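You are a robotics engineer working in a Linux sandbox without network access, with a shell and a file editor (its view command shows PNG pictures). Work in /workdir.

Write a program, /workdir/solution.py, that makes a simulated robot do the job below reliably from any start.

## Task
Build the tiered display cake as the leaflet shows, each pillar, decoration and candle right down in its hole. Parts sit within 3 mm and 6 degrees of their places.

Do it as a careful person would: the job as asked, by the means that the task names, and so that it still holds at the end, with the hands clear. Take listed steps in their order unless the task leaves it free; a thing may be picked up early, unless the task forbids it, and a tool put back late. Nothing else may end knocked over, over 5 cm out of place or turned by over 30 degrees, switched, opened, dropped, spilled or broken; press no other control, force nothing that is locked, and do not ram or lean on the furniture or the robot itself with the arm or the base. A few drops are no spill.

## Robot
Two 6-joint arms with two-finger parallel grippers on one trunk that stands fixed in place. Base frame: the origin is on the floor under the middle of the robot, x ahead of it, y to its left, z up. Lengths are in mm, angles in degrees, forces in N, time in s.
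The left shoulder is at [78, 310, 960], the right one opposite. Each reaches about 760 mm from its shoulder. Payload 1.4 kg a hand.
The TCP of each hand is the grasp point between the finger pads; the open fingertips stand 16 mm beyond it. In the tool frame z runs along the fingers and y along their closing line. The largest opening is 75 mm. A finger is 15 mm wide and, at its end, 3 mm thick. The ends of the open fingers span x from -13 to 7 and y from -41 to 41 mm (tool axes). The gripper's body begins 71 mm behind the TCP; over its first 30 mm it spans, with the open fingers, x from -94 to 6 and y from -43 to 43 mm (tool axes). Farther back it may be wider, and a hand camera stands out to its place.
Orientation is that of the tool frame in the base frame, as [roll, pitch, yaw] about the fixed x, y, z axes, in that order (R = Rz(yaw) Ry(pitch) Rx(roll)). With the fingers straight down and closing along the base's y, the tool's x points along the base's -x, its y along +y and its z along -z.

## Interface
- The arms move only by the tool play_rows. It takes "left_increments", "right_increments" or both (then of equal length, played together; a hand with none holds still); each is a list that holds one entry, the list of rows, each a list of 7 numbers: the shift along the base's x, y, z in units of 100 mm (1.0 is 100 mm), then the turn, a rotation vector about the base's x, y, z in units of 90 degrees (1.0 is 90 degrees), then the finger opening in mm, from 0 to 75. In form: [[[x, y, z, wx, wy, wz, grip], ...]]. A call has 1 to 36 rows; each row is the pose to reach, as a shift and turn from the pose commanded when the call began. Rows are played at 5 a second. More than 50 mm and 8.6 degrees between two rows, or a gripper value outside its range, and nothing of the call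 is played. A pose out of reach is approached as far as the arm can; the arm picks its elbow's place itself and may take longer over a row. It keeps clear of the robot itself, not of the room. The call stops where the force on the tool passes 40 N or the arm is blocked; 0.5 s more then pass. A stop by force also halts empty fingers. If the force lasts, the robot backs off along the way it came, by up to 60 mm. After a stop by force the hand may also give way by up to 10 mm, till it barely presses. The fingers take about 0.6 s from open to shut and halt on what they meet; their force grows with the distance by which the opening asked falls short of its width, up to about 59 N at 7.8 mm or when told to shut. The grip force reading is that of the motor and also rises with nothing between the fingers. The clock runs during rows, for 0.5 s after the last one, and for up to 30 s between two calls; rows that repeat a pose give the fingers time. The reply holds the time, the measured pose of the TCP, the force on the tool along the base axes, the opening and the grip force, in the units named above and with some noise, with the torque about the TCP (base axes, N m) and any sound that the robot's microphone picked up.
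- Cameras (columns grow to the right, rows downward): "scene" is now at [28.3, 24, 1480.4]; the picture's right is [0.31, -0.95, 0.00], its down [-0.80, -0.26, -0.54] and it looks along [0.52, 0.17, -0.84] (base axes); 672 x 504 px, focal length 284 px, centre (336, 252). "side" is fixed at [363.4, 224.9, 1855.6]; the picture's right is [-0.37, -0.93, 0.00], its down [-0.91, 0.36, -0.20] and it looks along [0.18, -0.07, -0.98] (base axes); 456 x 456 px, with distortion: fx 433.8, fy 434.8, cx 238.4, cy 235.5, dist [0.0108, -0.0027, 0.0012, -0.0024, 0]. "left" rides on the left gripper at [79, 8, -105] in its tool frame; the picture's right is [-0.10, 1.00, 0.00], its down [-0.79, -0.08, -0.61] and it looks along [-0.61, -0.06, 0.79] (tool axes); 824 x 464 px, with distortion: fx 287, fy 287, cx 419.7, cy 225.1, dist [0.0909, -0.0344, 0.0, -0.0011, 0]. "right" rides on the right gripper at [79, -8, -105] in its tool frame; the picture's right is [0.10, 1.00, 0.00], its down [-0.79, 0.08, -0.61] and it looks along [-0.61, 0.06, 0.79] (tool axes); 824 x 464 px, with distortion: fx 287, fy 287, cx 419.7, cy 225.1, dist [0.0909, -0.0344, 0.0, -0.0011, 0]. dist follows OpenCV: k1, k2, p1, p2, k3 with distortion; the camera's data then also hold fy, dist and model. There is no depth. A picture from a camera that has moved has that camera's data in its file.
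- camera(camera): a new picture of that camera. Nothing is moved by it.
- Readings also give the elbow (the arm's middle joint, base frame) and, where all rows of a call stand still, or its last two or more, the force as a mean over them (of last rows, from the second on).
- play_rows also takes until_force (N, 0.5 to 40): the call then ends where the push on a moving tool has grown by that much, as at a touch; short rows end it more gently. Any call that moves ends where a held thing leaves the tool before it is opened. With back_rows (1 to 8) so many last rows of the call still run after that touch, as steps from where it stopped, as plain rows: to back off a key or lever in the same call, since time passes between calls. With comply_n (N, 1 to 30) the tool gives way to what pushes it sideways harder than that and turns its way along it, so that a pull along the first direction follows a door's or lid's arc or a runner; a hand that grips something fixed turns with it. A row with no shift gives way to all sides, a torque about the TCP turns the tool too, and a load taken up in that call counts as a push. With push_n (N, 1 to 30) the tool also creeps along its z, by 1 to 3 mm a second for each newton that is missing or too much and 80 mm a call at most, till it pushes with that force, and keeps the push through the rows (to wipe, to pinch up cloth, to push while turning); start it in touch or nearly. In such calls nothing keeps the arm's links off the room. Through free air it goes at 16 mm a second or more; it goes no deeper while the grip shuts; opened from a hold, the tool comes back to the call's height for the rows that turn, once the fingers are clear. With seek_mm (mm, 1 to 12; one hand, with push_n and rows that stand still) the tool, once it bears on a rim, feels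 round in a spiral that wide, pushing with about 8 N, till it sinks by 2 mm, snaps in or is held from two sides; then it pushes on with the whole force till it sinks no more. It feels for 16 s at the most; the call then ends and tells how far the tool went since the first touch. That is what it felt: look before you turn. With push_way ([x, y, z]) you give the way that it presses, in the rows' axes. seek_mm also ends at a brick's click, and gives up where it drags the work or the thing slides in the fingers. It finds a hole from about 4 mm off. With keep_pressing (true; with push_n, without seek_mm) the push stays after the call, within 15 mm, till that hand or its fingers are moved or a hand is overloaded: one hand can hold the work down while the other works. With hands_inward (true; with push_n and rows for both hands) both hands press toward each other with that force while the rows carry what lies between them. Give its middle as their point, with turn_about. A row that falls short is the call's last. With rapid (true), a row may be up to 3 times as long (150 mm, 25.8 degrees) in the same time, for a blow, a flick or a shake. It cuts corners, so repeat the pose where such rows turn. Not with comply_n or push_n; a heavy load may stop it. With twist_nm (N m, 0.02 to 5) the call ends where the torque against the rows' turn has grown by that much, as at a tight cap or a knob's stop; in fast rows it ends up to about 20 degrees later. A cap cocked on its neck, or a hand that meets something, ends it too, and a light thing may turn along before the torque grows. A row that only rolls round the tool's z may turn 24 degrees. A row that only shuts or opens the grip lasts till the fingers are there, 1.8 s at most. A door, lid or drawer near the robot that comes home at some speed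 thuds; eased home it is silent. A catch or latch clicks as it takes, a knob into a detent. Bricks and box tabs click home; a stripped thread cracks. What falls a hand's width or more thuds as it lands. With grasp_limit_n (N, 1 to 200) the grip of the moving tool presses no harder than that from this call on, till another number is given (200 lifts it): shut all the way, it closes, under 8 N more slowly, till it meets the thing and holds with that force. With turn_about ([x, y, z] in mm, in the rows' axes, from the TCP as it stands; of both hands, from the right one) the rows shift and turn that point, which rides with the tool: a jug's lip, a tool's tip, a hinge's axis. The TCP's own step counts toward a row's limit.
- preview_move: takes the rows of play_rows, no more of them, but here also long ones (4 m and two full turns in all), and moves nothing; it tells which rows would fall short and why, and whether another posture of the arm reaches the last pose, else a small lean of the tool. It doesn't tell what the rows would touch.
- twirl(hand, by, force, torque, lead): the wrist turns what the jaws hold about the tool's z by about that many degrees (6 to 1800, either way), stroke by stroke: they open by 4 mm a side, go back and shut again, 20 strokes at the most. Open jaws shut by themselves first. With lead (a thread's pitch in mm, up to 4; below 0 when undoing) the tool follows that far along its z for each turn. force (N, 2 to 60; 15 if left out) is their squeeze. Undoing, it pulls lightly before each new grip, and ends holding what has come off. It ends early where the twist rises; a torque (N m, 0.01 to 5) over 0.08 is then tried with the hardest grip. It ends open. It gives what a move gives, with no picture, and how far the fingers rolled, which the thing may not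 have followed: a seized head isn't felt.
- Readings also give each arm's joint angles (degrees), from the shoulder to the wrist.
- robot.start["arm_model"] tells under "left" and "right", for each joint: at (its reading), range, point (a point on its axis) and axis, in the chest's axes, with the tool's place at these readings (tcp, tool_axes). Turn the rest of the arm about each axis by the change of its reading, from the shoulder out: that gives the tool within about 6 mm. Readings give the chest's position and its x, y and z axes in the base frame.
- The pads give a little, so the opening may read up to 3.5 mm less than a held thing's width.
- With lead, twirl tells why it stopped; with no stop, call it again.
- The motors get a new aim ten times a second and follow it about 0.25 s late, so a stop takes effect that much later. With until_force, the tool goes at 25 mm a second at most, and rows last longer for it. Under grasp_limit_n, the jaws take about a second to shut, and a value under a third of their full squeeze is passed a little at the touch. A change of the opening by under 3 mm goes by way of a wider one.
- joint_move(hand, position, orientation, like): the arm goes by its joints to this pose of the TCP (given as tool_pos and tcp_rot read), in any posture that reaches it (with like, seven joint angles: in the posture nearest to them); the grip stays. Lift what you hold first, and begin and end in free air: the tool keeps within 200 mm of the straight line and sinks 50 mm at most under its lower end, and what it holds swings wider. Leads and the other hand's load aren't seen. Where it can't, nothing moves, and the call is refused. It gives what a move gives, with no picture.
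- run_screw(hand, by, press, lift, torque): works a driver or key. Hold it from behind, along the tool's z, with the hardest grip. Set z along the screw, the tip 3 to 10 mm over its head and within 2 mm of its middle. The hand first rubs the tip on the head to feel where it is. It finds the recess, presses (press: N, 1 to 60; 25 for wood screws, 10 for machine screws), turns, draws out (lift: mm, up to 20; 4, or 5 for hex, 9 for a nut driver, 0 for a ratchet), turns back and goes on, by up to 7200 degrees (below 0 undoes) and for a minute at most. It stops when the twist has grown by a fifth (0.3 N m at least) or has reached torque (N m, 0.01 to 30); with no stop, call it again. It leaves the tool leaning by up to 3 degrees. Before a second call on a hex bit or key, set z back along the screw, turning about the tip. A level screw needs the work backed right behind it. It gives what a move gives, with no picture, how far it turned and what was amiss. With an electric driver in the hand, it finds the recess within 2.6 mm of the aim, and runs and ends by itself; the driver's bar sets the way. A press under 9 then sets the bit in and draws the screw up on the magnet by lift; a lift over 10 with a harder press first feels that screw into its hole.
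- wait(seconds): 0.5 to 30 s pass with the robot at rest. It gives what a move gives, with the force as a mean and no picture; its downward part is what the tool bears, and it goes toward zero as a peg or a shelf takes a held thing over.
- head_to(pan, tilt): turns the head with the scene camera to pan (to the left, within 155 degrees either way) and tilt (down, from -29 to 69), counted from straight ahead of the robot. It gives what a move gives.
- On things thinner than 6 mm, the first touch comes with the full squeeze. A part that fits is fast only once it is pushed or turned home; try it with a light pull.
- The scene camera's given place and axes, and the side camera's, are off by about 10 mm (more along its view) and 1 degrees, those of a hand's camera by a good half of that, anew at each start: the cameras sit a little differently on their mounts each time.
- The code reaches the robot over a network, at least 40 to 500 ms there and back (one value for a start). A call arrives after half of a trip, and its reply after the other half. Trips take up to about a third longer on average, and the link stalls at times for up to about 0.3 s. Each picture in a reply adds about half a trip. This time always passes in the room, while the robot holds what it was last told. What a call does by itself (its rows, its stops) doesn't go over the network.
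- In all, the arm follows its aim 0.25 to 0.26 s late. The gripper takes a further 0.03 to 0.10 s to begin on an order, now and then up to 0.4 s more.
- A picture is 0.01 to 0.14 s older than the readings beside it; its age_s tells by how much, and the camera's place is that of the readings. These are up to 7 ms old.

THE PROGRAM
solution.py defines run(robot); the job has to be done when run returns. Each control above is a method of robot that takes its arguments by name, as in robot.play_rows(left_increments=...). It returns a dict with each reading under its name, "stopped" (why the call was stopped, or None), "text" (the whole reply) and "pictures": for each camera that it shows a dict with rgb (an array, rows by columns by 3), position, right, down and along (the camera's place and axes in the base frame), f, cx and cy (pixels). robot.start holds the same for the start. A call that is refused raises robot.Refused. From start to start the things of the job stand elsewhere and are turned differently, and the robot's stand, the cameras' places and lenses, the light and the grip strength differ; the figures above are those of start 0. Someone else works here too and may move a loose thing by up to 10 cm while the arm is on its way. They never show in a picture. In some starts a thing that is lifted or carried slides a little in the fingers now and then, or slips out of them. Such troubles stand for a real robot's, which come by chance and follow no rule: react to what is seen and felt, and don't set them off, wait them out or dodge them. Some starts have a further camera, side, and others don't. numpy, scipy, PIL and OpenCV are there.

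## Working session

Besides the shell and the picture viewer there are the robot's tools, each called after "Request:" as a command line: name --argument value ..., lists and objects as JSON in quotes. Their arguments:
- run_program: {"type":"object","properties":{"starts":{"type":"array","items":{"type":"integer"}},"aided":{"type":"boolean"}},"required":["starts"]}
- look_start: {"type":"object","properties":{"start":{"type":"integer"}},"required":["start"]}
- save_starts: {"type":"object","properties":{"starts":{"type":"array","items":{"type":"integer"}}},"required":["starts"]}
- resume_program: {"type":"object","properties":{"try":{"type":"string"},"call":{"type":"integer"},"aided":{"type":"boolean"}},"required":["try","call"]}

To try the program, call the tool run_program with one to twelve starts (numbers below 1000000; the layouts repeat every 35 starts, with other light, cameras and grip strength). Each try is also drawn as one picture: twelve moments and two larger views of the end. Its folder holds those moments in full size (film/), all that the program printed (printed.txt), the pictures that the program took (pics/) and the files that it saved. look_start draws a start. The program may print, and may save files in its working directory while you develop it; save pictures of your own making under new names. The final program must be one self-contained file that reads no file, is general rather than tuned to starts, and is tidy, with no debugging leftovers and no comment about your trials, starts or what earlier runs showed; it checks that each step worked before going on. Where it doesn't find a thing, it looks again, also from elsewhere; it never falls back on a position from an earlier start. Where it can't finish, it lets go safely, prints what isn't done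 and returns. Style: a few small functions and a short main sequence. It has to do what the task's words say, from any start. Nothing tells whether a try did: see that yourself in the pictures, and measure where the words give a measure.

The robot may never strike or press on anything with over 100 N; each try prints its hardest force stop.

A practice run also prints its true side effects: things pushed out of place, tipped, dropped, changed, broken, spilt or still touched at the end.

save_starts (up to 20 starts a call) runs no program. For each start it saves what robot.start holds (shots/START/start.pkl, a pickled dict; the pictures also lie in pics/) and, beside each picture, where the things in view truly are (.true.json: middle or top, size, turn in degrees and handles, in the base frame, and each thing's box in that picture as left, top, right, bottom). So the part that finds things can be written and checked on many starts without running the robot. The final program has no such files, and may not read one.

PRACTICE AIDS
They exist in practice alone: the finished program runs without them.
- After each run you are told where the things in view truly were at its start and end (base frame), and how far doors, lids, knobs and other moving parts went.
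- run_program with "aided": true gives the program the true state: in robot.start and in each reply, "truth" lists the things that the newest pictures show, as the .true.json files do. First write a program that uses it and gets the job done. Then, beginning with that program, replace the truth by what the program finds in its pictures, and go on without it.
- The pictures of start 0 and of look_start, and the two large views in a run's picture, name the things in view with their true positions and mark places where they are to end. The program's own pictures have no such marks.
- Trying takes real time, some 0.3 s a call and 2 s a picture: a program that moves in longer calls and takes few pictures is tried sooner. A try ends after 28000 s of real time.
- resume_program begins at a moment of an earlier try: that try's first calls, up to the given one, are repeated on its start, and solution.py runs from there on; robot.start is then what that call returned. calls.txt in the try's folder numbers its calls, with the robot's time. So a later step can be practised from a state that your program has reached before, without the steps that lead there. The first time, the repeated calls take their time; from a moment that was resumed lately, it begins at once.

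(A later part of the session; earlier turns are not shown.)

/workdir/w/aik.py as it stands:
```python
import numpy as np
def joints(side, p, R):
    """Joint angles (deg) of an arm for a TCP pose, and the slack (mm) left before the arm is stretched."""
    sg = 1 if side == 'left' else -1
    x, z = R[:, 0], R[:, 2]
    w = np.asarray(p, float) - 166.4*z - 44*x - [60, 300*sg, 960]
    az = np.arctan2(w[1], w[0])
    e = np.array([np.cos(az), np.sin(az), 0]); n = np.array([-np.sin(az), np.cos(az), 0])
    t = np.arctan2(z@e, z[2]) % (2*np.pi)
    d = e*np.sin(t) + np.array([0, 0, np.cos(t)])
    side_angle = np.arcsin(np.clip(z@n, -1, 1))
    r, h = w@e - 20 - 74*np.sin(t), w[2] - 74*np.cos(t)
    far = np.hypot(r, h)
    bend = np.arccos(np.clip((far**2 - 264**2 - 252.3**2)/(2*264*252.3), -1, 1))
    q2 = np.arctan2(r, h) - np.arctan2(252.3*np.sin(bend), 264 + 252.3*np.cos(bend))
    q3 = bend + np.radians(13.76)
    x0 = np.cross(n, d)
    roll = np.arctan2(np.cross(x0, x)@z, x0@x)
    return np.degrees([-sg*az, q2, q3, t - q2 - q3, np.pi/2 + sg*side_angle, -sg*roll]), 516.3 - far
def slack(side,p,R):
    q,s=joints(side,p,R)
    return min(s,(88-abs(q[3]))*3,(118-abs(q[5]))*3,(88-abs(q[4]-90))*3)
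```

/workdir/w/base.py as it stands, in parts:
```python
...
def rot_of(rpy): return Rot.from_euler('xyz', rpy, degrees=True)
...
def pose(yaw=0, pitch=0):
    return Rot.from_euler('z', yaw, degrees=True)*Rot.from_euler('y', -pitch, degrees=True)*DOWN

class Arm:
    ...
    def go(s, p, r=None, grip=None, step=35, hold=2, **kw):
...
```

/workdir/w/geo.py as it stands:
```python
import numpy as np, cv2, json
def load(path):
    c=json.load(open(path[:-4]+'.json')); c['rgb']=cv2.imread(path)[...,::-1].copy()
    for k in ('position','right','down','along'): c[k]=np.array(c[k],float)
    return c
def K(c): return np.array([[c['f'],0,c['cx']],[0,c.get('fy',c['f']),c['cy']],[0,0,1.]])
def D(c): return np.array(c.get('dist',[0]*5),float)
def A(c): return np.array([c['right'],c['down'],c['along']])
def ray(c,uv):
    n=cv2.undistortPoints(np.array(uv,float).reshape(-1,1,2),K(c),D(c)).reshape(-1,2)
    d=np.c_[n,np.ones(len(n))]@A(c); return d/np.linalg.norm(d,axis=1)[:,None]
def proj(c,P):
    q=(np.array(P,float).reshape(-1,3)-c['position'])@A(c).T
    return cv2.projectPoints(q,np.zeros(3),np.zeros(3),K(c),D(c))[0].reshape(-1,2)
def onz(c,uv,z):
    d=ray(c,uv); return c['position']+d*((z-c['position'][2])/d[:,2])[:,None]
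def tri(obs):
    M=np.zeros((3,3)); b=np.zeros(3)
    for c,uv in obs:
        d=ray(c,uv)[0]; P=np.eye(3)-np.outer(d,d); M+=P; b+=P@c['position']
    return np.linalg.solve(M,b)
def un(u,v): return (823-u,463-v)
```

Request:
run_program --starts '[0,4]'

```text
start 0: the program ran to its end; ended at 172 s after 126 calls; force stops 0; side effects: none; picture: runs/007_start0/film.png
truly, at the start (base frame, mm): large cake tier middle [548.0, 180.0, 781.0], turned -94.0 degrees; cake pillar middle [504.0, 609.0, 796.0], turned -92.0 degrees; sugar rose middle [448.0, 611.0, 781.0], turned -92.0 degrees; candle holder middle [478.0, -231.0, 765.0], turned -91.0 degrees; cake candle middle [534.0, -232.0, 780.0], turned -91.0 degrees; cake pillar middle [503.0, 559.0, 796.0], turned -92.0 degrees; sugar rose middle [447.0, 561.0, 781.0], turned -92.0 degrees; candle holder middle [479.0, -181.0, 765.0], turned -91.0 degrees; cake candle middle [535.0, -182.0, 780.0], turned -91.0 degrees; cake pillar middle [501.0, 509.0, 796.0], turned -92.0 degrees; sugar rose middle [445.0, 511.0, 781.0], turned -92.0 degrees; candle holder middle [480.0, -131.0, 765.0], turned -91.0 degrees; cake candle middle [536.0, -132.0, 780.0], turned -91.0 degrees; cake pillar middle [500.0, 459.0, 796.0], turned -92.0 degrees; sugar rose middle [444.0, 461.0, 781.0], turned -92.0 degrees; candle holder middle [481.0, -81.0, 765.0], turned -91.0 degrees
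truly, at the end (base frame, mm): large cake tier middle [548.0, 180.0, 781.0], turned -94.0 degrees; cake pillar middle [504.0, 609.0, 796.0], turned -92.0 degrees; sugar rose middle [448.0, 611.0, 781.0], turned -92.0 degrees; candle holder middle [478.0, -231.0, 765.0], turned -91.0 degrees; cake candle middle [534.0, -232.0, 780.0], turned -91.0 degrees; cake pillar middle [503.0, 559.0, 796.0], turned -92.0 degrees; sugar rose middle [447.0, 561.0, 781.0], turned -92.0 degrees; candle holder middle [479.0, -181.0, 765.0], turned -91.0 degrees; cake candle middle [535.0, -182.0, 780.0], turned -91.0 degrees; cake pillar middle [501.0, 509.0, 796.0], turned -92.0 degrees; sugar rose middle [445.0, 511.0, 781.0], turned -92.0 degrees; candle holder middle [480.0, -131.0, 765.0], turned -91.0 degrees; cake candle middle [536.0, -132.0, 780.0], turned -91.0 degrees; cake pillar middle [500.0, 459.0, 796.0], turned -92.0 degrees; sugar rose middle [444.0, 461.0, 781.0], turned -92.0 degrees; candle holder middle [481.0, -81.0, 765.0], turned -91.0 degrees

start 4: the program ran to its end; ended at 167 s after 126 calls; force stops 0; side effects: none; picture: runs/007_start4/film.png
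truly, at the start (base frame, mm): large cake tier middle [540.0, 197.0, 781.0], turned -89.0 degrees; cake pillar middle [449.0, 560.0, 796.0], turned -89.0 degrees; sugar rose middle [393.0, 559.0, 781.0], turned -89.0 degrees; candle holder middle [462.0, -255.0, 765.0], turned -91.0 degrees; cake candle middle [518.0, -256.0, 780.0], turned -91.0 degrees; cake pillar middle [450.0, 510.0, 796.0], turned -89.0 degrees; sugar rose middle [394.0, 509.0, 781.0], turned -89.0 degrees; candle holder middle [463.0, -205.0, 765.0], turned -91.0 degrees; cake candle middle [519.0, -206.0, 780.0], turned -91.0 degrees; cake pillar middle [450.0, 460.0, 796.0], turned -89.0 degrees; sugar rose middle [394.0, 459.0, 781.0], turned -89.0 degrees; candle holder middle [463.0, -155.0, 765.0], turned -91.0 degrees; cake candle middle [519.0, -156.0, 780.0], turned -91.0 degrees; cake pillar middle [451.0, 410.0, 796.0], turned -89.0 degrees; sugar rose middle [395.0, 409.0, 781.0], turned -89.0 degrees; candle holder middle [464.0, -105.0, 765.0], turned -91.0 degrees
truly, at the end (base frame, mm): large cake tier middle [540.0, 197.0, 781.0], turned -89.0 degrees; cake pillar middle [449.0, 560.0, 796.0], turned -89.0 degrees; sugar rose middle [393.0, 559.0, 781.0], turned -89.0 degrees; candle holder middle [462.0, -255.0, 765.0], turned -91.0 degrees; cake candle middle [518.0, -256.0, 780.0], turned -91.0 degrees; cake pillar middle [450.0, 510.0, 796.0], turned -89.0 degrees; sugar rose middle [394.0, 509.0, 781.0], turned -89.0 degrees; candle holder middle [463.0, -205.0, 765.0], turned -91.0 degrees; cake candle middle [519.0, -206.0, 780.0], turned -91.0 degrees; cake pillar middle [450.0, 460.0, 796.0], turned -89.0 degrees; sugar rose middle [394.0, 459.0, 781.0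], turned -89.0 degrees; candle holder middle [463.0, -155.0, 765.0], turned -91.0 degrees; cake candle middle [519.0, -156.0, 780.0], turned -91.0 degrees; cake pillar middle [451.0, 410.0, 796.0], turned -89.0 degrees; sugar rose middle [395.0, 409.0, 781.0], turned -89.0 degrees; candle holder middle [464.0, -105.0, 765.0], turned -91.0 degrees
```

```bash
cd /workdir; cat > w/t.py <<'E'
import sys,pickle; sys.path.insert(0,'w')
from aik import *; from base import *
np.set_printoptions(suppress=True,linewidth=200)
for s in (0,4):
  log=pickle.load(open(f'runs/007_start{s}/log.pkl','rb'))
  print(s,len(log))
  for i,e in enumerate(log):
    r=e['rep']; qc=joints('left',e['cp'],e['cr'])[0]; p=np.array(r['left_tool_pos']); qm=joints('left',p,rot_of(r['left_tcp_rot']).as_matrix())[0]
    q=np.array(r['left_joint angles'])[[0,1,3,4,5,6]]
    if (s==0 and (i<22 or 42<i<74)) or (s==4 and 63<i<76): print(i,(e['cp']-[540,180,900]).round(0),(p-[540,180,900]).round(1),(qc-q).round(2),(qm-q).round(1),np.array(r['left_contact_force']))
E
python3 w/t.py
```

```text
0 91
0 [0. 0. 0.] [-0.4  2.7  4.4] [ 0.37  1.15 -1.14  0.69  0.47  0.57] [ 0.  -0.  -0.  -0.1  0.1  0.1] [-6.4  2.  -1.3]
1 [2. 0. 0.] [2.1 2.  3.8] [ 0.31  0.94 -0.95  0.81  0.44  0.52] [ 0.  -0.1  0.   0.   0.1  0.1] [-7.3  2.1 -1.9]
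2 [4. 0. 0.] [4.4 1.5 3. ] [ 0.25  0.84 -0.97  0.84  0.42  0.46] [ 0.  -0.1  0.  -0.1  0.1  0.1] [-5.8  1.9 -1.2]
3 [6. 0. 0.] [6.6 1.1 3.7] [ 0.2   0.84 -0.8   0.77  0.39  0.41] [-0.  -0.  -0.1  0.1  0.1  0.1] [-5.9  1.7 -0.6]
4 [8. 0. 0.] [7.5 0.8 3.4] [ 0.14  1.14 -1.35  1.01  0.37  0.36] [ 0.   0.  -0.1  0.1  0.1  0.1] [-7.   1.2 -1.3]
5 [10.  0.  0.] [9.7 0.5 2.9] [ 0.08  0.95 -1.2   0.96  0.34  0.3 ] [-0.  -0.1  0.  -0.1  0.1  0. ] [-5.9  1.9 -2.1]
6 [12.  0.  0.] [11.5  0.4  3.4] [ 0.12  1.07 -1.17  0.91  0.32  0.25] [ 0.  -0.   0.1 -0.   0.1  0. ] [-8.   1.4 -1.7]
7 [10.  0.  0.] [11.6  0.2  3.5] [ 0.18  0.55 -0.3   0.56  0.34  0.3 ] [ 0.1  0.  -0.   0.   0.1  0. ] [-1.1  0.8  1.1]
8 [8. 0. 0.] [9.5 0.2 1.2] [0.14 0.04 0.15 0.21 0.27 0.36] [-0.   0.1 -0.1  0.1 -0.1  0. ] [ 2.9 -1.2  1.2]
9 [6. 0. 0.] [ 6.2  0.7 -3.2] [ 0.2  -0.46  0.1  -0.03  0.29  0.31] [ 0.   0.1 -0.1  0.1 -0.1 -0. ] [ 4.8 -0.6  1.3]
10 [4. 0. 0.] [ 3.   1.2 -7.7] [ 0.15 -0.96  0.03 -0.06  0.32  0.36] [-0.  -0.  -0.   0.1 -0.  -0. ] [ 6.  -0.4  0.8]
11 [2. 0. 0.] [ 1.3  1.3 -7.6] [ 0.21 -0.96  0.05  0.01  0.34  0.42] [ 0.  -0.   0.1  0.  -0.   0. ] [ 7.2 -1.   0.9]
12 [0. 0. 0.] [-0.2  1.1 -7.9] [ 0.17 -1.05  0.16 -0.01  0.37  0.37] [-0.  0. -0.  0.  0. -0.] [ 6.7 -0.6  0.9]
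13 [-2.  0.  0.] [-2.3  1.  -7.1] [ 0.23 -0.93  0.16 -0.02  0.39  0.32] [ 0.   0.1 -0.1  0.1  0.  -0. ] [12.9 -2.2 -0.3]
14 [-4.  0.  0.] [-4.5  1.  -7.5] [ 0.19 -1.01  0.15 -0.03  0.42  0.38] [ 0.  -0.   0.   0.   0.1  0. ] [ 7.  -1.   0.2]
15 [-6.  0.  0.] [-7.1  1.3 -7.2] [ 0.25 -0.89 -0.07 -0.03  0.34  0.33] [ 0.1 -0.1  0.  -0.1 -0.  -0. ] [ 7.4 -1.9  0. ]
16 [-8.  0.  0.] [-8.5  1.3 -5.7] [ 0.22 -0.86  0.29 -0.23  0.37  0.29] [-0.  -0.1  0.1 -0.  -0.1 -0. ] [ 6.6 -0.3  1.4]
17 [-10.   0.   0.] [-11.1   1.   -6.6] [ 0.18 -0.83  0.05 -0.22  0.29  0.25] [ 0.  -0.   0.1 -0.1 -0.   0. ] [6.2 0.1 0.9]
18 [-12.   0.   0.] [-13.3   1.1  -6.3] [ 0.14 -0.8   0.   -0.11  0.32  0.3 ] [-0.  -0.1  0.   0.   0.   0.1] [ 6.9 -1.1  1. ]
19 [-8.  0.  0.] [-10.9   0.5  -3.9] [ 0.12  0.14 -1.01  0.47  0.27  0.19] [ 0.1 -0.   0.1 -0.   0.   0.1] [-4.7  2.3 -1.6]
20 [-4.  0.  0.] [-4.6 -0.2  3.7] [ 0.09  1.09 -1.05  0.87  0.32  0.08] [ 0.1  0.1 -0.   0.1  0.  -0. ] [-4.9  1.4 -1.1]
21 [0. 0. 0.] [-0.6 -0.1  3. ] [ 0.07  0.75 -0.74  0.49  0.27 -0.03] [ 0.  -0.1  0.1 -0.1  0.  -0.1] [-6.3  1.8 -2.3]
43 [0. 0. 2.] [ 1.  -2.7  2.3] [-0.23 -0.11  0.2   0.31  0.07 -0.33] [ 0.  -0.   0.   0.1  0.   0.1] [-1.1 -0.2 -0.2]
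44 [0. 0. 4.] [ 0.7 -2.   2.1] [-0.13 -0.17 -0.16  0.63  0.07 -0.33] [ 0.  -0.   0.1  0.   0.  -0. ] [-0.9 -0.3 -0.9]
45 [0. 0. 6.] [-1.4 -1.4  1.9] [-0.13 -0.22 -0.53  0.35  0.07 -0.33] [ 0.   0.  -0.1  0.1  0.  -0. ] [-3.2  0.9 -1.4]
46 [0. 0. 8.] [-1.  -1.3  3.6] [-0.13 -0.27 -0.5   0.47  0.07 -0.33] [ 0. -0.  0.  0.  0. -0.] [-3.8  0.3 -1.5]
47 [ 0.  0. 10.] [-0.1 -1.8  6.6] [-0.13 -0.32 -0.28  0.4   0.07 -0.33] [ 0.   0.1 -0.2  0.1  0.  -0. ] [-4.5  1.  -2.1]
48 [ 0.  0. 12.] [ 0.3 -1.7  9.1] [-0.13 -0.36 -0.16  0.43  0.07 -0.33] [ 0.  -0.  -0.1  0.1  0.  -0. ] [-3.6  0.6 -1.3]
49 [ 0.  0. 10.] [ 0.4 -1.7  9.2] [-0.13 -0.32  0.22 -0.    0.07 -0.33] [ 0.   0.  -0.2  0.2  0.  -0. ] [-1.4  0.4  0.3]
50 [0. 0. 8.] [ 0.4 -1.7  9.1] [-0.13 -0.27  0.6  -0.43  0.07 -0.33] [ 0.   0.  -0.1  0.1  0.  -0. ] [-0.8  0.1  0.2]
51 [0. 0. 6.] [ 0.4 -1.5  8. ] [-0.13 -0.22  0.87 -0.65  0.07 -0.23] [-0.  -0.1  0.2 -0.1 -0.   0. ] [ 3.  -1.7  1.6]
52 [0. 0. 4.] [-0.3 -1.   4.8] [-0.03 -0.17  0.54 -0.47  0.07 -0.23] [ 0.   0.   0.   0.1 -0.   0. ] [ 3.5 -1.1  1.7]
53 [0. 0. 2.] [-0.2 -1.   4.3] [-0.13 -0.11  0.7  -0.69  0.07 -0.23] [-0.1 -0.1  0.1 -0.  -0.   0. ] [ 2.2 -1.4  1.7]
54 [0. 0. 0.] [-1.1 -1.1  1.5] [-0.13 -0.05  0.46 -0.71  0.07 -0.23] [-0.  0. -0.  0. -0.  0.] [ 2.5 -0.7  1.8]
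55 [ 0.  0. -2.] [-0.9 -0.9 -0.2] [-0.13  0.02  0.41 -0.62  0.07 -0.23] [-0. -0. -0.  0. -0.  0.] [ 3.  -1.5  1.5]
56 [ 0.  0. -4.] [-0.4 -1.  -2.3] [-0.03  0.09  0.26 -0.34  0.07 -0.23] [ 0. -0.  0. -0. -0.  0.] [ 1.6 -0.8  1.2]
57 [ 0.  0. -6.] [ 0.5 -1.7 -2.4] [-0.13  0.16  0.6  -0.45  0.07 -0.23] [ 0.   0.1 -0.   0.1  0.   0.1] [ 2.2 -0.2  0.9]
58 [ 0.  0. -8.] [-0.6 -1.4 -5.6] [-0.13  0.13  0.23 -0.26  0.07 -0.23] [-0.  -0.1  0.1  0.   0.   0.1] [ 2.1 -0.4  1. ]
59 [  0.   0. -10.] [-0.1 -1.2 -6.5] [-0.13  0.21  0.36 -0.37  0.07 -0.23] [-0.  -0.1  0.1  0.  -0.   0. ] [ 1.8 -0.7  2.1]
60 [  0.   0. -12.] [ 0.1 -1.1 -7.8] [-0.13  0.29  0.39 -0.38  0.07 -0.23] [-0.1 -0.1  0.1 -0.  -0.   0. ] [1.4 0.1 1.4]
61 [ 0.  0. -8.] [ 0.  -1.1 -7.7] [-0.13  0.13 -0.27  0.34  0.07 -0.23] [-0.1 -0.1  0.1 -0.1 -0.   0. ] [-1.8  0.7 -0.3]
62 [ 0.  0. -4.] [-0.1 -1.3 -4.7] [-0.13 -0.01 -0.34  0.46  0.07 -0.23] [-0.  -0.  -0.1  0.2 -0.   0. ] [-5.5  0.3 -1.9]
63 [0. 0. 0.] [-1.  -0.8 -2.8] [-0.03 -0.05 -0.54  0.49  0.07 -0.23] [ 0.  -0.   0.1 -0.  -0.   0. ] [-2.8  0.3 -2.2]
64 [-16.  54.  38.] [-15.3  52.7  32.3] [-0.26 -1.13  0.76 -0.76 -0.54 -0.37] [ 0.  -0.   0.1 -0.   0.  -0. ] [ 3.9 -1.   0.4]
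65 [ 25. -57.  48.] [ 24.6 -55.6  51.2] [ 0.24  1.05 -1.29  0.85  0.55  0.56] [ 0.   0.  -0.   0.   0.1  0. ] [-9.1  4.4 -4. ]
66 [ 0. -6. 36.] [-0.6 -6.7 31.7] [-0.31 -0.64  0.3  -0.43 -0.49 -0.24] [-0.   0.   0.   0.   0.   0.1] [ 6.  -1.7  0.6]
67 [ 24. -27.  87.] [ 24.  -25.3  90.4] [ 0.35  1.03 -1.15  1.02  0.81  0.63] [-0.  -0.   0.1 -0.  -0.   0. ] [-5.5  3.8 -2.5]
68 [ 16. -53.  77.] [ 16.2 -54.3  80.8] [-0.29  0.7  -0.49  0.72 -0.63 -0.65] [ 0.1 -0.  -0.   0.   0.1  0.1] [-7.4  1.3 -2.9]
69 [38. 34. 72.] [38.8 33.3 66.1] [-0.29 -0.9   0.44 -0.23 -0.53  0.07] [-0.  -0.1  0.2 -0.1 -0.   0. ] [ 7.3 -0.3  1.3]
70 [51. 56. 43.] [50.9 49.1 47.7] [-0.66  0.72 -0.6   0.97  0.21  0.19] [-0.  -0.   0.1  0.1 -0.1 -0. ] [-8.4 -0.5 -1.6]
71 [ 36. -31.  19.] [ 34.9 -29.3  23.9] [ 0.3   1.06 -0.82  0.42  0.51  0.25] [ 0.1 -0.   0.  -0.  -0.   0. ] [-4.2  1.9  0.2]
72 [ 8. 27. 39.] [ 7.3 27.1 41.9] [-0.16  0.71 -0.55  0.36 -0.5  -0.38] [-0.   0.  -0.1  0.   0.1  0. ] [-2.5 -0.1 -0.7]
73 [ 51. -19.  18.] [ 50.5 -18.6  21.8] [ 0.16  1.09 -1.21  0.9   0.6   0.63] [ 0.  -0.  -0.  -0.   0.   0.1] [-6.7  3.  -1.4]
4 91
64 [-16.  54.  38.] [-14.4  52.8  33.9] [-0.36 -1.13  0.96 -0.86 -0.84 -0.27] [-0.  -0.1  0.1 -0.1 -0.1 -0. ] [ 5.2 -1.3 -0.2]
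65 [ 25. -57.  48.] [ 24.5 -56.5  53.6] [ 0.14  0.95 -0.79  0.45  0.55  0.46] [-0.  -0.1  0.  -0.1 -0.  -0.1] [-8.9  4.7 -2.5]
66 [ 0. -6. 36.] [ 0.1 -6.1 30.3] [-0.31 -0.94  0.6  -0.63 -0.79 -0.44] [-0.  0.  0.  0.  0. -0.] [ 5.2 -1.4  0.7]
67 [ 24. -27.  87.] [ 22.9 -24.8  90. ] [ 0.25  1.03 -1.25  0.72  0.41  0.43] [ 0.  -0.1  0.1 -0.1  0.   0. ] [-6.5  4.7 -2.9]
68 [ 16. -53.  77.] [ 15.1 -53.1  80.1] [-0.19  1.1  -1.39  1.02 -0.53 -0.45] [ 0.1 -0.1  0.2 -0.1  0.1  0.1] [-9.   2.3 -2.8]
69 [38. 34. 72.] [37.6 35.  64.1] [-0.19 -0.8   0.04 -0.33 -0.73  0.07] [ 0.   0.  -0.   0.1  0.1 -0. ] [ 0.1 -1.  -0.1]
70 [51. 56. 43.] [48.9 52.2 46.4] [-0.16  1.12 -1.5   1.17  0.61  0.29] [ 0.  -0.   0.1  0.  -0.1  0. ] [-6.1  0.  -1.1]
71 [ 36. -31.  19.] [ 35.4 -29.1  22.9] [ 0.2   0.86 -0.82  0.62  0.31  0.35] [ 0.  -0.  -0.   0.1  0.1  0.1] [-3.1  1.8 -0.8]
72 [ 8. 27. 39.] [ 6.7 26.3 40.8] [-0.26  0.81 -0.95  0.76 -0.4  -0.38] [-0.1  0.  -0.   0.1 -0.  -0. ] [-6.6 -0.6 -1.4]
73 [ 51. -19.  18.] [ 51.4 -17.4  21.2] [ 0.26  0.59 -0.41  0.4   0.3   0.53] [ 0.  -0.  -0.   0.1 -0.   0. ] [-1.2  0.8  0.6]
74 [ 8. -9. 41.] [  7.5 -10.6  45.1] [-0.23  1.09 -1.16  0.77 -0.32 -0.3 ] [-0.   0.1 -0.2  0.1  0.1  0. ] [-3.2 -0.1 -1.7]
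75 [ 43. -16.  33.] [ 43.1 -15.   26.4] [ 0.08 -1.1   0.8  -0.75 -0.28 -0.61] [-0.  -0.   0.2 -0.1 -0.1 -0.1] [ 8.4 -1.9 -0.3]
```

```bash
cd /workdir; cat > w/t.py <<'E'
import sys,pickle; sys.path.insert(0,'w')
from geo import *; from aik import *; from base import *
from scipy.optimize import least_squares
from scipy.ndimage import map_coordinates
np.set_printoptions(suppress=True,linewidth=200)
def model(a=35.36,b=82): return np.array([[0,0,0],[a,a,0],[a,-a,0],[-a,a,0],[-a,-a,0],[b,0,0],[-b,0,0],[0,b,0],[0,-b,0]],float)
def blobs(c):
    g=cv2.cvtColor(c['rgb'],cv2.COLOR_RGB2GRAY)
    bg=cv2.medianBlur(g,51).astype(np.float32); r=1-g/bg
    n,lab,st,ce=cv2.connectedComponentsWithStats(((r>0.15)&(bg>100)).astype(np.uint8))
    return np.array([ce[i] for i in range(1,n) if 8<st[i,4]<1500 and st[i,2]<60 and st[i,3]<50]),g.astype(np.float32)
def moved(c,x):
    d=dict(c); R=Rot.from_rotvec(x[:3],degrees=True)
    for k in('right','down','along'): d[k]=R.apply(c[k])
    d['position']=c['position']+x[3:]; return d
def rim(c,g,P,r):
    t=np.linspace(0,2*np.pi,24,endpoint=False); e=np.c_[np.cos(t),np.sin(t),0*t]
    uv=proj(c,P+r*e); tg=np.roll(uv,-1,0)-np.roll(uv,1,0); n=np.c_[tg[:,1],-tg[:,0]]; n/=np.linalg.norm(n,axis=1)[:,None]
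    n*=np.sign(((uv-uv.mean(0))*n).sum(1))[:,None]
    s=np.arange(-2.5,2.6,.25); pts=uv[:,None]+s[None,:,None]*n[:,None]
    v=map_coordinates(g,[pts[...,1],pts[...,0]],order=1); d=v[:,4:]-v[:,:-4]; k=d.argmax(1)
    ok=(d.max(1)>6)&(k>0)&(k<d.shape[1]-1)
    return e[ok],(uv+s[2:-2][k][:,None]*n)[ok],n[ok]
out={}
for s,ce,yaw in ((0,[548,180,822],-4),(4,[540,197,822],1)):
  log=pickle.load(open(f'runs/007_start{s}/log.pkl','rb')); Rz=Rot.from_euler('z',yaw,degrees=True)
  H=Rz.apply(model())+ce; rad=np.array([3.5,5.5,5.5,5.5,5.5,3.5,3.5,3.5,3.5]); obs=[]
  for i,e in enumerate(log):
    if 'pic' not in e: continue
    c=e['pic']; B,g=blobs(c); uv=proj(c,H)
    best=max(((np.exp(-np.linalg.norm((uv+b-u)[:,None]-B[None],axis=2).min(1)**2/72).sum(),tuple(b-u)) for u in uv for b in B if np.linalg.norm(b-u)<60),default=None)
    if best is None: continue
    Dm=np.linalg.norm((uv+best[1])[:,None]-B[None],axis=2); ok=Dm.min(1)<14
    if ok.sum()<6: continue
    r=least_squares(lambda x:(proj(moved(c,x),H[ok])-B[Dm.argmin(1)][ok]).ravel(),np.zeros(6),loss='soft_l1'); x=r.x
    for it in range(2):
        o=[(j,*rim(moved(c,x),g,H[j],rad[j])) for j in np.where(ok)[0]]
        J=np.concatenate([[j]*len(a) for j,a,_,_ in o]).astype(int); E=np.vstack([a[1] for a in o]); U=np.vstack([a[2] for a in o]); N=np.vstack([a[3] for a in o])
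        x=least_squares(lambda x:((proj(moved(c,x),H[J]+rad[J,None]*E)-U)*N).sum(1),x,loss='soft_l1',f_scale=.4).x
    obs.append([i,c,x,J,E,U,N,e])
  def f(p):
    H=Rz.apply(model(35.36,p[0]))+ce; rad=np.array([p[1]]+[p[2]]*4+[p[3]]*4)
    return np.concatenate([((proj(moved(c,p[4+6*k:10+6*k]),H[J]+rad[J,None]*E)-U)*N).sum(1) for k,(i,c,x,J,E,U,N,e) in enumerate(obs)])
  r=least_squares(f,np.r_[82,3.5,5.5,3.5,np.concatenate([o[2] for o in obs])],loss='soft_l1',f_scale=.4,max_nfev=8); print(s,r.x[:4].round(2),np.median(abs(r.fun)))
  out[s]=[]
  for k,o in enumerate(obs):
    x=r.x[4+6*k:10+6*k]; c=o[1]; rep=o[7]['rep']; p=np.array(rep['left_tool_pos']); Rt=rot_of(rep['left_tcp_rot'])
    dt=Rot.from_rotvec(x[:3],degrees=True).apply(p-c['position'])+c['position']+x[3:]-p
    qc=joints('left',o[7]['cp'],o[7]['cr'])[0]; q=joints('left',p,Rt.as_matrix())[0]
    out[s].append((x[:3],dt,p,Rt,q,qc))
    if s==0: print(o[0],len(set(o[3])),'rot',x[:3].round(1),'tcp',dt.round(1),'q',q.round(0),np.sign(qc-q))
pickle.dump(out,open('w/err.pkl','wb'))
E
time python3 w/t.py
```

```text
0 [81.59  3.82  5.96  3.96] 0.4195792706231107
0 8 rot [0.8 2.9 1.6] tcp [ 0.8 -1.   1.6] q [14. 37. 74. 43. 89. -1.] [ 1.  1. -1.  1.  1.  1.]
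6 8 rot [0.3 2.9 1.3] tcp [ 1.6 -1.   1.2] q [14. 40. 69. 45. 89. -1.] [ 1.  1. -1.  1.  1.  1.]
18 8 rot [0.5 2.7 1.5] tcp [-0.3 -0.6 -0.9] q [14. 36. 78. 42. 89. -1.] [ 1. -1. -1. -1.  1.  1.]
27 8 rot [0.9 2.8 1.3] tcp [ 0.5 -3.5  1.3] q [13. 37. 73. 44. 89. -2.] [-1.  1.  1. -1. -1. -1.]
39 8 rot [0.7 2.7 1.4] tcp [ 1.1 -1.5  0.7] q [15. 38. 72. 44. 90. -0.] [ 1.  1. -1.  1.  1.  1.]
48 8 rot [0.8 2.8 1.3] tcp [ 0.2 -4.   1. ] q [14. 38. 71. 46. 90. -1.] [-1. -1. -1.  1.  1. -1.]
60 8 rot [0.8 2.5 1.3] tcp [ 0.2 -3.3 -0.5] q [14. 38. 75. 42. 89. -1.] [-1.  1.  1. -1.  1. -1.]
64 8 rot [-0.9  2.5  0.6] tcp [ 0.9  1.6 -1. ] q [  7.  15. 109.   9.  85.  -5.] [-1. -1.  1. -1. -1. -1.]
66 6 rot [-0.4  2.7  0. ] tcp [-2.2 -1.5  0.4] q [ 12.  24.  93.  22.  78. -14.] [-1. -1.  1. -1. -1. -1.]
70 6 rot [0.9 2.8 0.9] tcp [ 0.6 -2.3  6. ] q [  3.  39.  63.  45.  68. -32.] [-1.  1. -1.  1.  1.  1.]
72 6 rot [0.6 3.2 1. ] tcp [-1.7 -2.7  3.7] q [  6.  32.  76.  43.  65. -38.] [-1.  1. -1.  1. -1. -1.]
74 8 rot [-0.2  1.5  0.6] tcp [-0.2 -1.2  4. ] q [16. 48. 43. 69. 97. 18.] [-1.  1. -1.  1. -1. -1.]
76 6 rot [2.2 3.9 1.2] tcp [-0.5 -5.   5.8] q [ 15.  45.  47.  68.  78. -33.] [ 1.  1. -1.  1. -1. -1.]
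78 8 rot [0.  2.4 1.3] tcp [ 1.8  1.3 -1.4] q [ 16.  28.  90.  32. 100.  16.] [ 1. -1.  1.  1. -1. -1.]
79 8 rot [0.1 2.9 1.1] tcp [ 0.8 -1.6 -0.8] q [  9.  23. 100.  15.  87.  -4.] [ 1. -1.  1. -1. -1. -1.]
81 6 rot [0.7 3.2 0.9] tcp [-1.  -2.   7.8] q [  7.  34.  60.  62.  74. -33.] [-1.  1. -1.  1. -1. -1.]
84 8 rot [0.6 2.9 1.4] tcp [-2.2 -0.9  1.6] q [ 13.  25.  90.  33.  83. -11.] [ 1. -1.  1. -1.  1.  1.]
85 8 rot [0.  2.2 1.1] tcp [ 2.  -0.8  1.9] q [10. 28. 84. 38. 98. 15.] [-1.  1. -1.  1.  1.  1.]
86 6 rot [0.6 3.1 1.4] tcp [-1.2 -1.1  1.7] q [ 13.  19.  99.  22.  81. -10.] [ 1. -1.  1. -1. -1. -1.]
89 9 rot [0.6 3.  1.4] tcp [-3.3  0.9  1.6] q [  7.  29.  85.  38.  70. -34.] [1. 1. 1. 1. 1. 1.]
4 [81.76  3.63  5.79  3.8 ] 0.406983146603947
real	0m11.532s
user	0m12.264s
sys	0m0.583s
```

```bash
cd /workdir; cat >> w/base.py <<'E'
def fine(a,p,r,n=2,**k):
    p=np.array(p,float)
    a.go(p+(0 if n==0 else 0),r,**k)
    for i in range(n):
        e=p-a.pos
        if np.linalg.norm(e)<1: break
        a.go(a.cp+e,r)
E
cat w/base.py w/aik.py > solution.py; cat >> solution.py <<'E'
def run(robot):
    L=Arm(robot,'left'); R=Arm(robot,'right')
    def cam(*c):
        for x in c: robot.camera(camera=x)
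    def st(a): print('   gap',a.last[a.side+'_finger_gap'],a.last[a.side+'_finger_force'])
    R.go([470,-20,900],pose(30,55))
    for name,p,op in (('bell',[442.5,411,795],50),('rose',[444,461,795],46),('pillar',[500,459,822],40)):
        print(name); p=np.array(p,float); r=pose(0,25)
        L.go(p+[0,0,90],r,grip=op); fine(L,p+[0,0,45],r); cam('left')
        fine(L,p,r); cam('left')
        L.go(L.cp,r,grip=0,grasp_limit_n=20,hold=4); st(L); cam('left')
        c=L.cp.copy()
        L.go(c+[0,0,45],r,step=10); st(L); cam('left')
        L.go(c+[0,0,130],r); L.go([400,90,905],pose(-30,25)); cam('left','right'); 
        L.go(c+[0,0,130],r); fine(L,p+[0,0,32],r); cam('left')
        L.go(L.cp+[0,0,-36],r,step=5,until_force=10); print(L.last['text'][:400]); cam('left')
        L.cp=L.pos
        L.go(L.cp,r,grip=op); L.go(L.cp+[0,0,80],r); cam('left')
        o=robot.joint_move(hand='left',position=list(p+[0,0,100]),orientation=list(r.as_euler('xyz',degrees=True))); L.cp=p+[0,0,100]
E
```

```text
(no output)
```

Request:
run_program --starts '[0]'

```text
start 0: the program ran to its end; ended at 130 s after 83 calls; force stops 0; side effects: none; picture: runs/008_start0/film.png
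truly, at the start (base frame, mm): large cake tier middle [548.0, 180.0, 781.0], turned -94.0 degrees; cake pillar middle [504.0, 609.0, 796.0], turned -92.0 degrees; sugar rose middle [448.0, 611.0, 781.0], turned -92.0 degrees; candle holder middle [478.0, -231.0, 765.0], turned -91.0 degrees; cake candle middle [534.0, -232.0, 780.0], turned -91.0 degrees; cake pillar middle [503.0, 559.0, 796.0], turned -92.0 degrees; sugar rose middle [447.0, 561.0, 781.0], turned -92.0 degrees; candle holder middle [479.0, -181.0, 765.0], turned -91.0 degrees; cake candle middle [535.0, -182.0, 780.0], turned -91.0 degrees; cake pillar middle [501.0, 509.0, 796.0], turned -92.0 degrees; sugar rose middle [445.0, 511.0, 781.0], turned -92.0 degrees; candle holder middle [480.0, -131.0, 765.0], turned -91.0 degrees; cake candle middle [536.0, -132.0, 780.0], turned -91.0 degrees; cake pillar middle [500.0, 459.0, 796.0], turned -92.0 degrees; sugar rose middle [444.0, 461.0, 781.0], turned -92.0 degrees; candle holder middle [481.0, -81.0, 765.0], turned -91.0 degrees
truly, at the end (base frame, mm): large cake tier middle [548.0, 180.0, 781.0], turned -94.0 degrees; cake pillar middle [499.0, 602.0, 796.0], turned -97.0 degrees; sugar rose middle [444.0, 609.0, 781.0], turned -97.0 degrees; candle holder middle [478.0, -231.0, 765.0], turned -91.0 degrees; cake candle middle [534.0, -232.0, 780.0], turned -91.0 degrees; cake pillar middle [493.0, 552.0, 796.0], turned -97.0 degrees; sugar rose middle [438.0, 559.0, 781.0], turned -97.0 degrees; candle holder middle [479.0, -181.0, 765.0], turned -91.0 degrees; cake candle middle [535.0, -182.0, 780.0], turned -91.0 degrees; cake pillar middle [487.0, 503.0, 796.0], turned -96.0 degrees; sugar rose middle [432.0, 509.0, 781.0],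 turned -97.0 degrees; candle holder middle [480.0, -131.0, 765.0], turned -91.0 degrees; cake candle middle [536.0, -132.0, 780.0], turned -91.0 degrees; cake pillar middle [552.0, 400.0, 751.0], turned -175.0 degrees; sugar rose middle [426.0, 460.0, 781.0], turned -120.0 degrees; candle holder middle [481.0, -81.0, 765.0], turned -91.0 degrees
rce: [-1.4, 1.2, 9.43]
left_wrist_torque: [-0.08, 0.17, -0.04]
left_finger_gap: 0.1
left_finger_force: 38.6
left_joint angles: [-24.3, 30.9, 0.0, 108.9, 16.2, 80.2, -22.5]
left_elbow: [198.8, 360.6, 1184.7]
right_tool_pos: [471.5, -21.4, 906.0]
right_tcp_rot: [179.8
left cmd [447.8 462.6 801.3] got [448.3 457.2 803.5] [-0.6 -1.  -0.4] None [-0.1, -0.9, 2.1] [] 3.5
left cmd [447.8 462.6 881.3] got [439.5 456.1 855.4] [-0.7  0.6 -0.1] None [-1.5, -0.9, -2.6] [] 1.38
pillar
left cmd [500. 459. 912.] got [502.3 458.4 914.2] [-0.  -0.6 -0.1] None [-4.3, -1.2, -1.1] [] 0.95
left cmd [500. 459. 867.] got [503.5 458.7 876.4] [ 0.1 -0.9 -0.2] None [1.2, 0.1, 1.3] [] 0.74
left cmd [496.5 459.3 857.6] got [499.4 458.3 865.7] [-0.  -0.7 -0. ] None [0.7, 0.4, 2.4] [] 1.11
left cmd [497.1 460.  858.9] got [499.3 459.1 865.7] [-0.  -0.7 -0. ] None [-1.1, -0.9, 2.1] [] 1.1
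left cmd [500. 459. 822.] got [501.9 459.5 828.7] [ 0.1 -0.8 -0.1] None [-0.7, 0.8, 0.9] [] 0.87
left cmd [498.1 458.5 815.3] got [500.3 458.6 822.2] [-0.  -0.8 -0.1] None [-0.5, -1.0, 1.2] [] 0.84
left cmd [498.1 458.5 815.3] got [500.4 458.9 820.9] [-0.  -0.8  0. ] None [-2.2, -1.0, 1.5] [] 2.51
   gap 17.4 17.7
left cmd [498.1 458.5 860.3] got [495.3 457.  850.4] [-0.4  0.8 -0.1] None [0.4, -0.9, -2.8] [] 3.15
   gap 17.4 17.5
left cmd [498.1 458.5 945.3] got [497.  457.6 935.5] [-0.4  0.9  0. ] None [3.1, 1.2, -2.0] [] 1.32
left cmd [400.  90. 905.] got [395.8  94.3 903.7] [ 0.2  0.8 -0.4] None [-3.5, 2.8, -1.0] [] 2.28
left cmd [498.1 458.5 945.3] got [495.8 459.  950. ] [ 0.4 -0.5  0.2] None [-6.2, -2.1, -1.9] [] 3.9
left cmd [500. 459. 854.] got [501.5 461.4 862.3] [ 0.5 -0.6  0.1] None [0.0, 0.7, 1.8] [] 1.72
left cmd [498.5 456.6 845.7] got [500.1 459.6 853.4] [ 0.5 -0.5  0. ] None [-0.8, 0.5, 2.1] [] 1.37
left cmd [498.5 456.6 809.7] got [528.2 465.2 849.2] [ 2.5 -7.7 -0.3] None [0.7, 0.2, 8.7] [] 3.34
time_s: 124.4
left_tool_pos: [528.2, 465.2, 849.2]
left_tcp_rot: [177.0, 32.7, 178.2]
left_contact_force: [0.7, 0.2, 8.7]
left_mean force: [0.8, 0.12, 8.81]
left_wrist_torque: [-0.07, 0.31, 0.0]
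left_finger_gap: 17.0
left_finger_force: 16.4
left_joint angles: [-20.8, 35.7, 0.0, 91.1, 21.6, 80.9, -19.1]
left_elbow: [221.4, 364.0, 1176.0]
right_tool_pos: [471.5, -21.3, 906.0]
right_tcp_rot: [179.8, 
left cmd [528.2 465.2 849.2] got [506.8 456.8 819.6] [ 0.4 -2.1 -0.2] None [-0.3, -0.3, 1.8] [] 1.73
left cmd [528.2 465.2 929.2] got [496.6 453.2 879.2] [-0.5  0.6 -0.2] None [0.8, 0.2, -2.0] [] 1.27
```

```bash
cd /workdir; grep -v -E '^(left_|right_|time_s)' runs/008_start0/printed.txt | head -42 | cut -c1-130; f=(runs/008_start0/pics/*.png); cat > w/tile.py <<'E'
import sys,cv2,numpy as np,os
# tile.py out cols scale x0 y0 x1 y1 files...
out=sys.argv[1]; cols=int(sys.argv[2]); sc=float(sys.argv[3]); x0,y0,x1,y1=map(int,sys.argv[4:8]); ims=[]
for f in sys.argv[8:]:
    im=cv2.imread(f)
    if 'left' in f or 'right' in f: im=cv2.rotate(im,cv2.ROTATE_180)
    im=cv2.resize(im[y0:y1,x0:x1],None,fx=sc,fy=sc,interpolation=cv2.INTER_CUBIC if sc>1 else cv2.INTER_AREA)
    cv2.putText(im,os.path.basename(f)[:-4],(3,14),0,0.5,(0,255,255),1)
    ims.append(im)
h=max(i.shape[0] for i in ims); w=max(i.shape[1] for i in ims)
rows=(len(ims)+cols-1)//cols
M=np.zeros((rows*h,cols*w,3),np.uint8)
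for k,i in enumerate(ims): M[k//cols*h:k//cols*h+i.shape[0],k%cols*w:k%cols*w+i.shape[1]]=i
cv2.imwrite(out,M)
E
python3 w/tile.py w/a.png 8 0.85 270 140 530 440 $(ls runs/008_start0/pics/*left.png | tail -n +2);  python3 w/tile.py w/b.png 3 1.2 0 0 450 464 $(ls runs/008_start0/pics/*right.png | tail -n +2)
```

```text
right cmd [470. -20. 900.] got [472.8 -21.1 909.8] [ 0.5 -0.5 -0.9] None [1.6, -0.3, 3.1] [] 1.69
bell
left cmd [442.5 411.  885. ] got [445.4 413.1 891.7] [ 0.7 -0.4  0.1] None [0.4, 0.9, 1.9] [] 1.47
left cmd [442.5 411.  840. ] got [446.1 413.5 845.6] [ 0.8 -0.4  0.2] None [-0.2, 0.5, 1.9] [] 1.19
left cmd [438.9 408.5 834.4] got [442.1 412.1 838.4] [ 0.7 -0.2  0.1] None [-0.1, 0.3, 2.4] [] 0.79
left cmd [439.3 407.4 836. ] got [441.2 410.4 837.8] [ 0.5 -0.1  0.1] None [1.6, 1.0, 0.1] [] 0.78
left cmd [442.5 411.  795. ] got [447.2 413.6 802. ] [ 0.9 -0.9  0.2] None [-0.2, 0.7, 4.5] [] 1.46
left cmd [437.8 408.4 788. ] got [447.1 413.1 801.5] [ 1.2 -1.6  0.2] None [1.9, 1.2, 8.2] [] 1.85
left cmd [433.2 406.3 781.5] got [446.9 413.1 801.2] [ 1.5 -2.7  0.2] None [0.4, 1.0, 11.4] [] 1.73
left cmd [433.2 406.3 781.5] got [452.9 413.7 801.5] [ 1.7 -4.6  0.1] None [-2.5, 0.0, 6.4] [] 5.04
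   gap 19.1 17.0
left cmd [433.2 406.3 826.5] got [435.9 409.1 821.8] [ 0.6 -0.5  0.1] None [0.1, -0.5, -2.9] [] 3.14
   gap 19.1 16.3
left cmd [433.2 406.3 911.5] got [429.9 406.1 903.8] [0.1 1.2 0. ] None [-0.5, 0.1, -2.8] [] 1.48
left cmd [400.  90. 905.] got [395.7  87.8 904.2] [-0.2  0.2 -0.3] None [-3.3, 3.7, -1.1] [] 2.15
left cmd [433.2 406.3 911.5] got [434.6 405.9 913.1] [ 0.4 -0.3  0.1] None [-4.0, -1.8, -0.8] [] 1.87
left cmd [442.5 411.  827. ] got [445.6 411.  833.4] [ 0.5 -0.6  0.1] None [1.1, -0.7, 1.6] [] 1.12
left cmd [439.4 411.  820.6] got [441.5 411.1 825.7] [ 0.5 -0.2  0.2] None [0.4, -0.1, 1.4] [] 1.0
left cmd [440.4 410.9 821.9] got [441.5 411.1 825.5] [ 0.4 -0.2  0.2] None [-0.9, -1.6, 1.7] [] 1.1
left cmd [440.4 410.9 785.9] got [438.3 410.6 802.8] [0.4 0.4 0.2] stopped in row 9 (left hand): the force on the tool changed by 
left cmd [438.3 410.6 802.8] got [438.5 410.1 802.8] [0.2 0.3 0.1] None [0.0, -0.7, 0.3] [] 2.1
left cmd [438.3 410.6 882.8] got [435.6 409.5 875.3] [-0.   1.1  0.2] None [-0.1, -0.9, -1.6] [] 1.15
rose
left cmd [444. 461. 885.] got [443.2 461.6 886.4] [ 0.6 -0.4  0.4] None [-3.6, -2.1, -1.5] [] 0.85
left cmd [444. 461. 840.] got [445.5 463.3 846.5] [ 0.7 -0.4  0.4] None [0.0, -0.4, 1.3] [] 0.64
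left cmd [442.5 458.7 833.5] got [443.5 461.4 839. ] [ 0.6 -0.3  0.3] None [0.4, 0.6, 2.2] [] 0.73
left cmd [443.  458.3 834.5] got [444.  460.3 839. ] [ 0.6 -0.3  0.2] None [-1.4, -0.6, 0.4] [] 0.52
left cmd [444. 461. 795.] got [447.6 462.7 802.8] [ 0.9 -0.8  0.2] None [0.2, -1.0, 3.5] [] 1.11
left cmd [440.4 459.3 787.2] got [447.4 463.2 802. ] [ 1.  -0.9  0.3] None [1.6, 1.3, 9.1] [] 1.42
left cmd [437.  457.1 780.2] got [447.1 462.6 801.5] [ 1.3 -1.8  0.3] None [0.1, 2.2, 12.0] [] 1.65
left cmd [437.  457.1 780.2] got [451.1 461.9 801.3] [ 1.3 -3.  -0.3] None [-2.3, -1.4, 8.6] [] 7.32
   gap 0.1 38.2
left cmd [437.  457.1 825.2] got [437.3 456.4 818. ] [-0.  -0.3 -0.3] None [1.5, 0.0, -2.6] [] 3.14
   gap 0.1 38.0
left cmd [437.  457.1 910.2] got [434.7 454.5 902.1] [-0.5  0.8 -0.3] None [0.3, 0.5, -2.8] [] 1.8
left cmd [400.  90. 905.] got [401.   90.5 907.9] [-0.2 -0.2 -0.2] None [-2.1, 2.6, -0.3] [] 1.79
left cmd [437.  457.1 910.2] got [432.7 456.7 913. ] [ 0.4 -0.1  0.3] None [-4.3, -2.7, -0.3] [] 1.97
left cmd [444. 461. 827.] got [444.5 464.1 832.8] [ 0.5 -0.4  0.2] None [0.2, -0.3, 1.5] [] 1.08
left cmd [443.5 457.9 821.2] got [443.3 461.4 827.8] [ 0.5 -0.3 -0. ] None [-1.1, -0.7, 2.3] [] 1.25
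left cmd [444.2 457.5 820.4] got [443.3 460.8 825.5] [ 0.5 -0.2 -0.1] None [-1.0, 0.6, 1.0] [] 0.54
left cmd [444.2 457.5 784.4] got [447.8 462.6 801.3] [ 0.7 -0.8 -0.2] None [-0.8, 1.1, 8.7] [] 2.74
left cmd [447.8 462.6 801.3] got [448.3 457.2 803.5] [-0.6 -1.  -0.4] None [-0.1, -0.9, 2.1] [] 3.5
```

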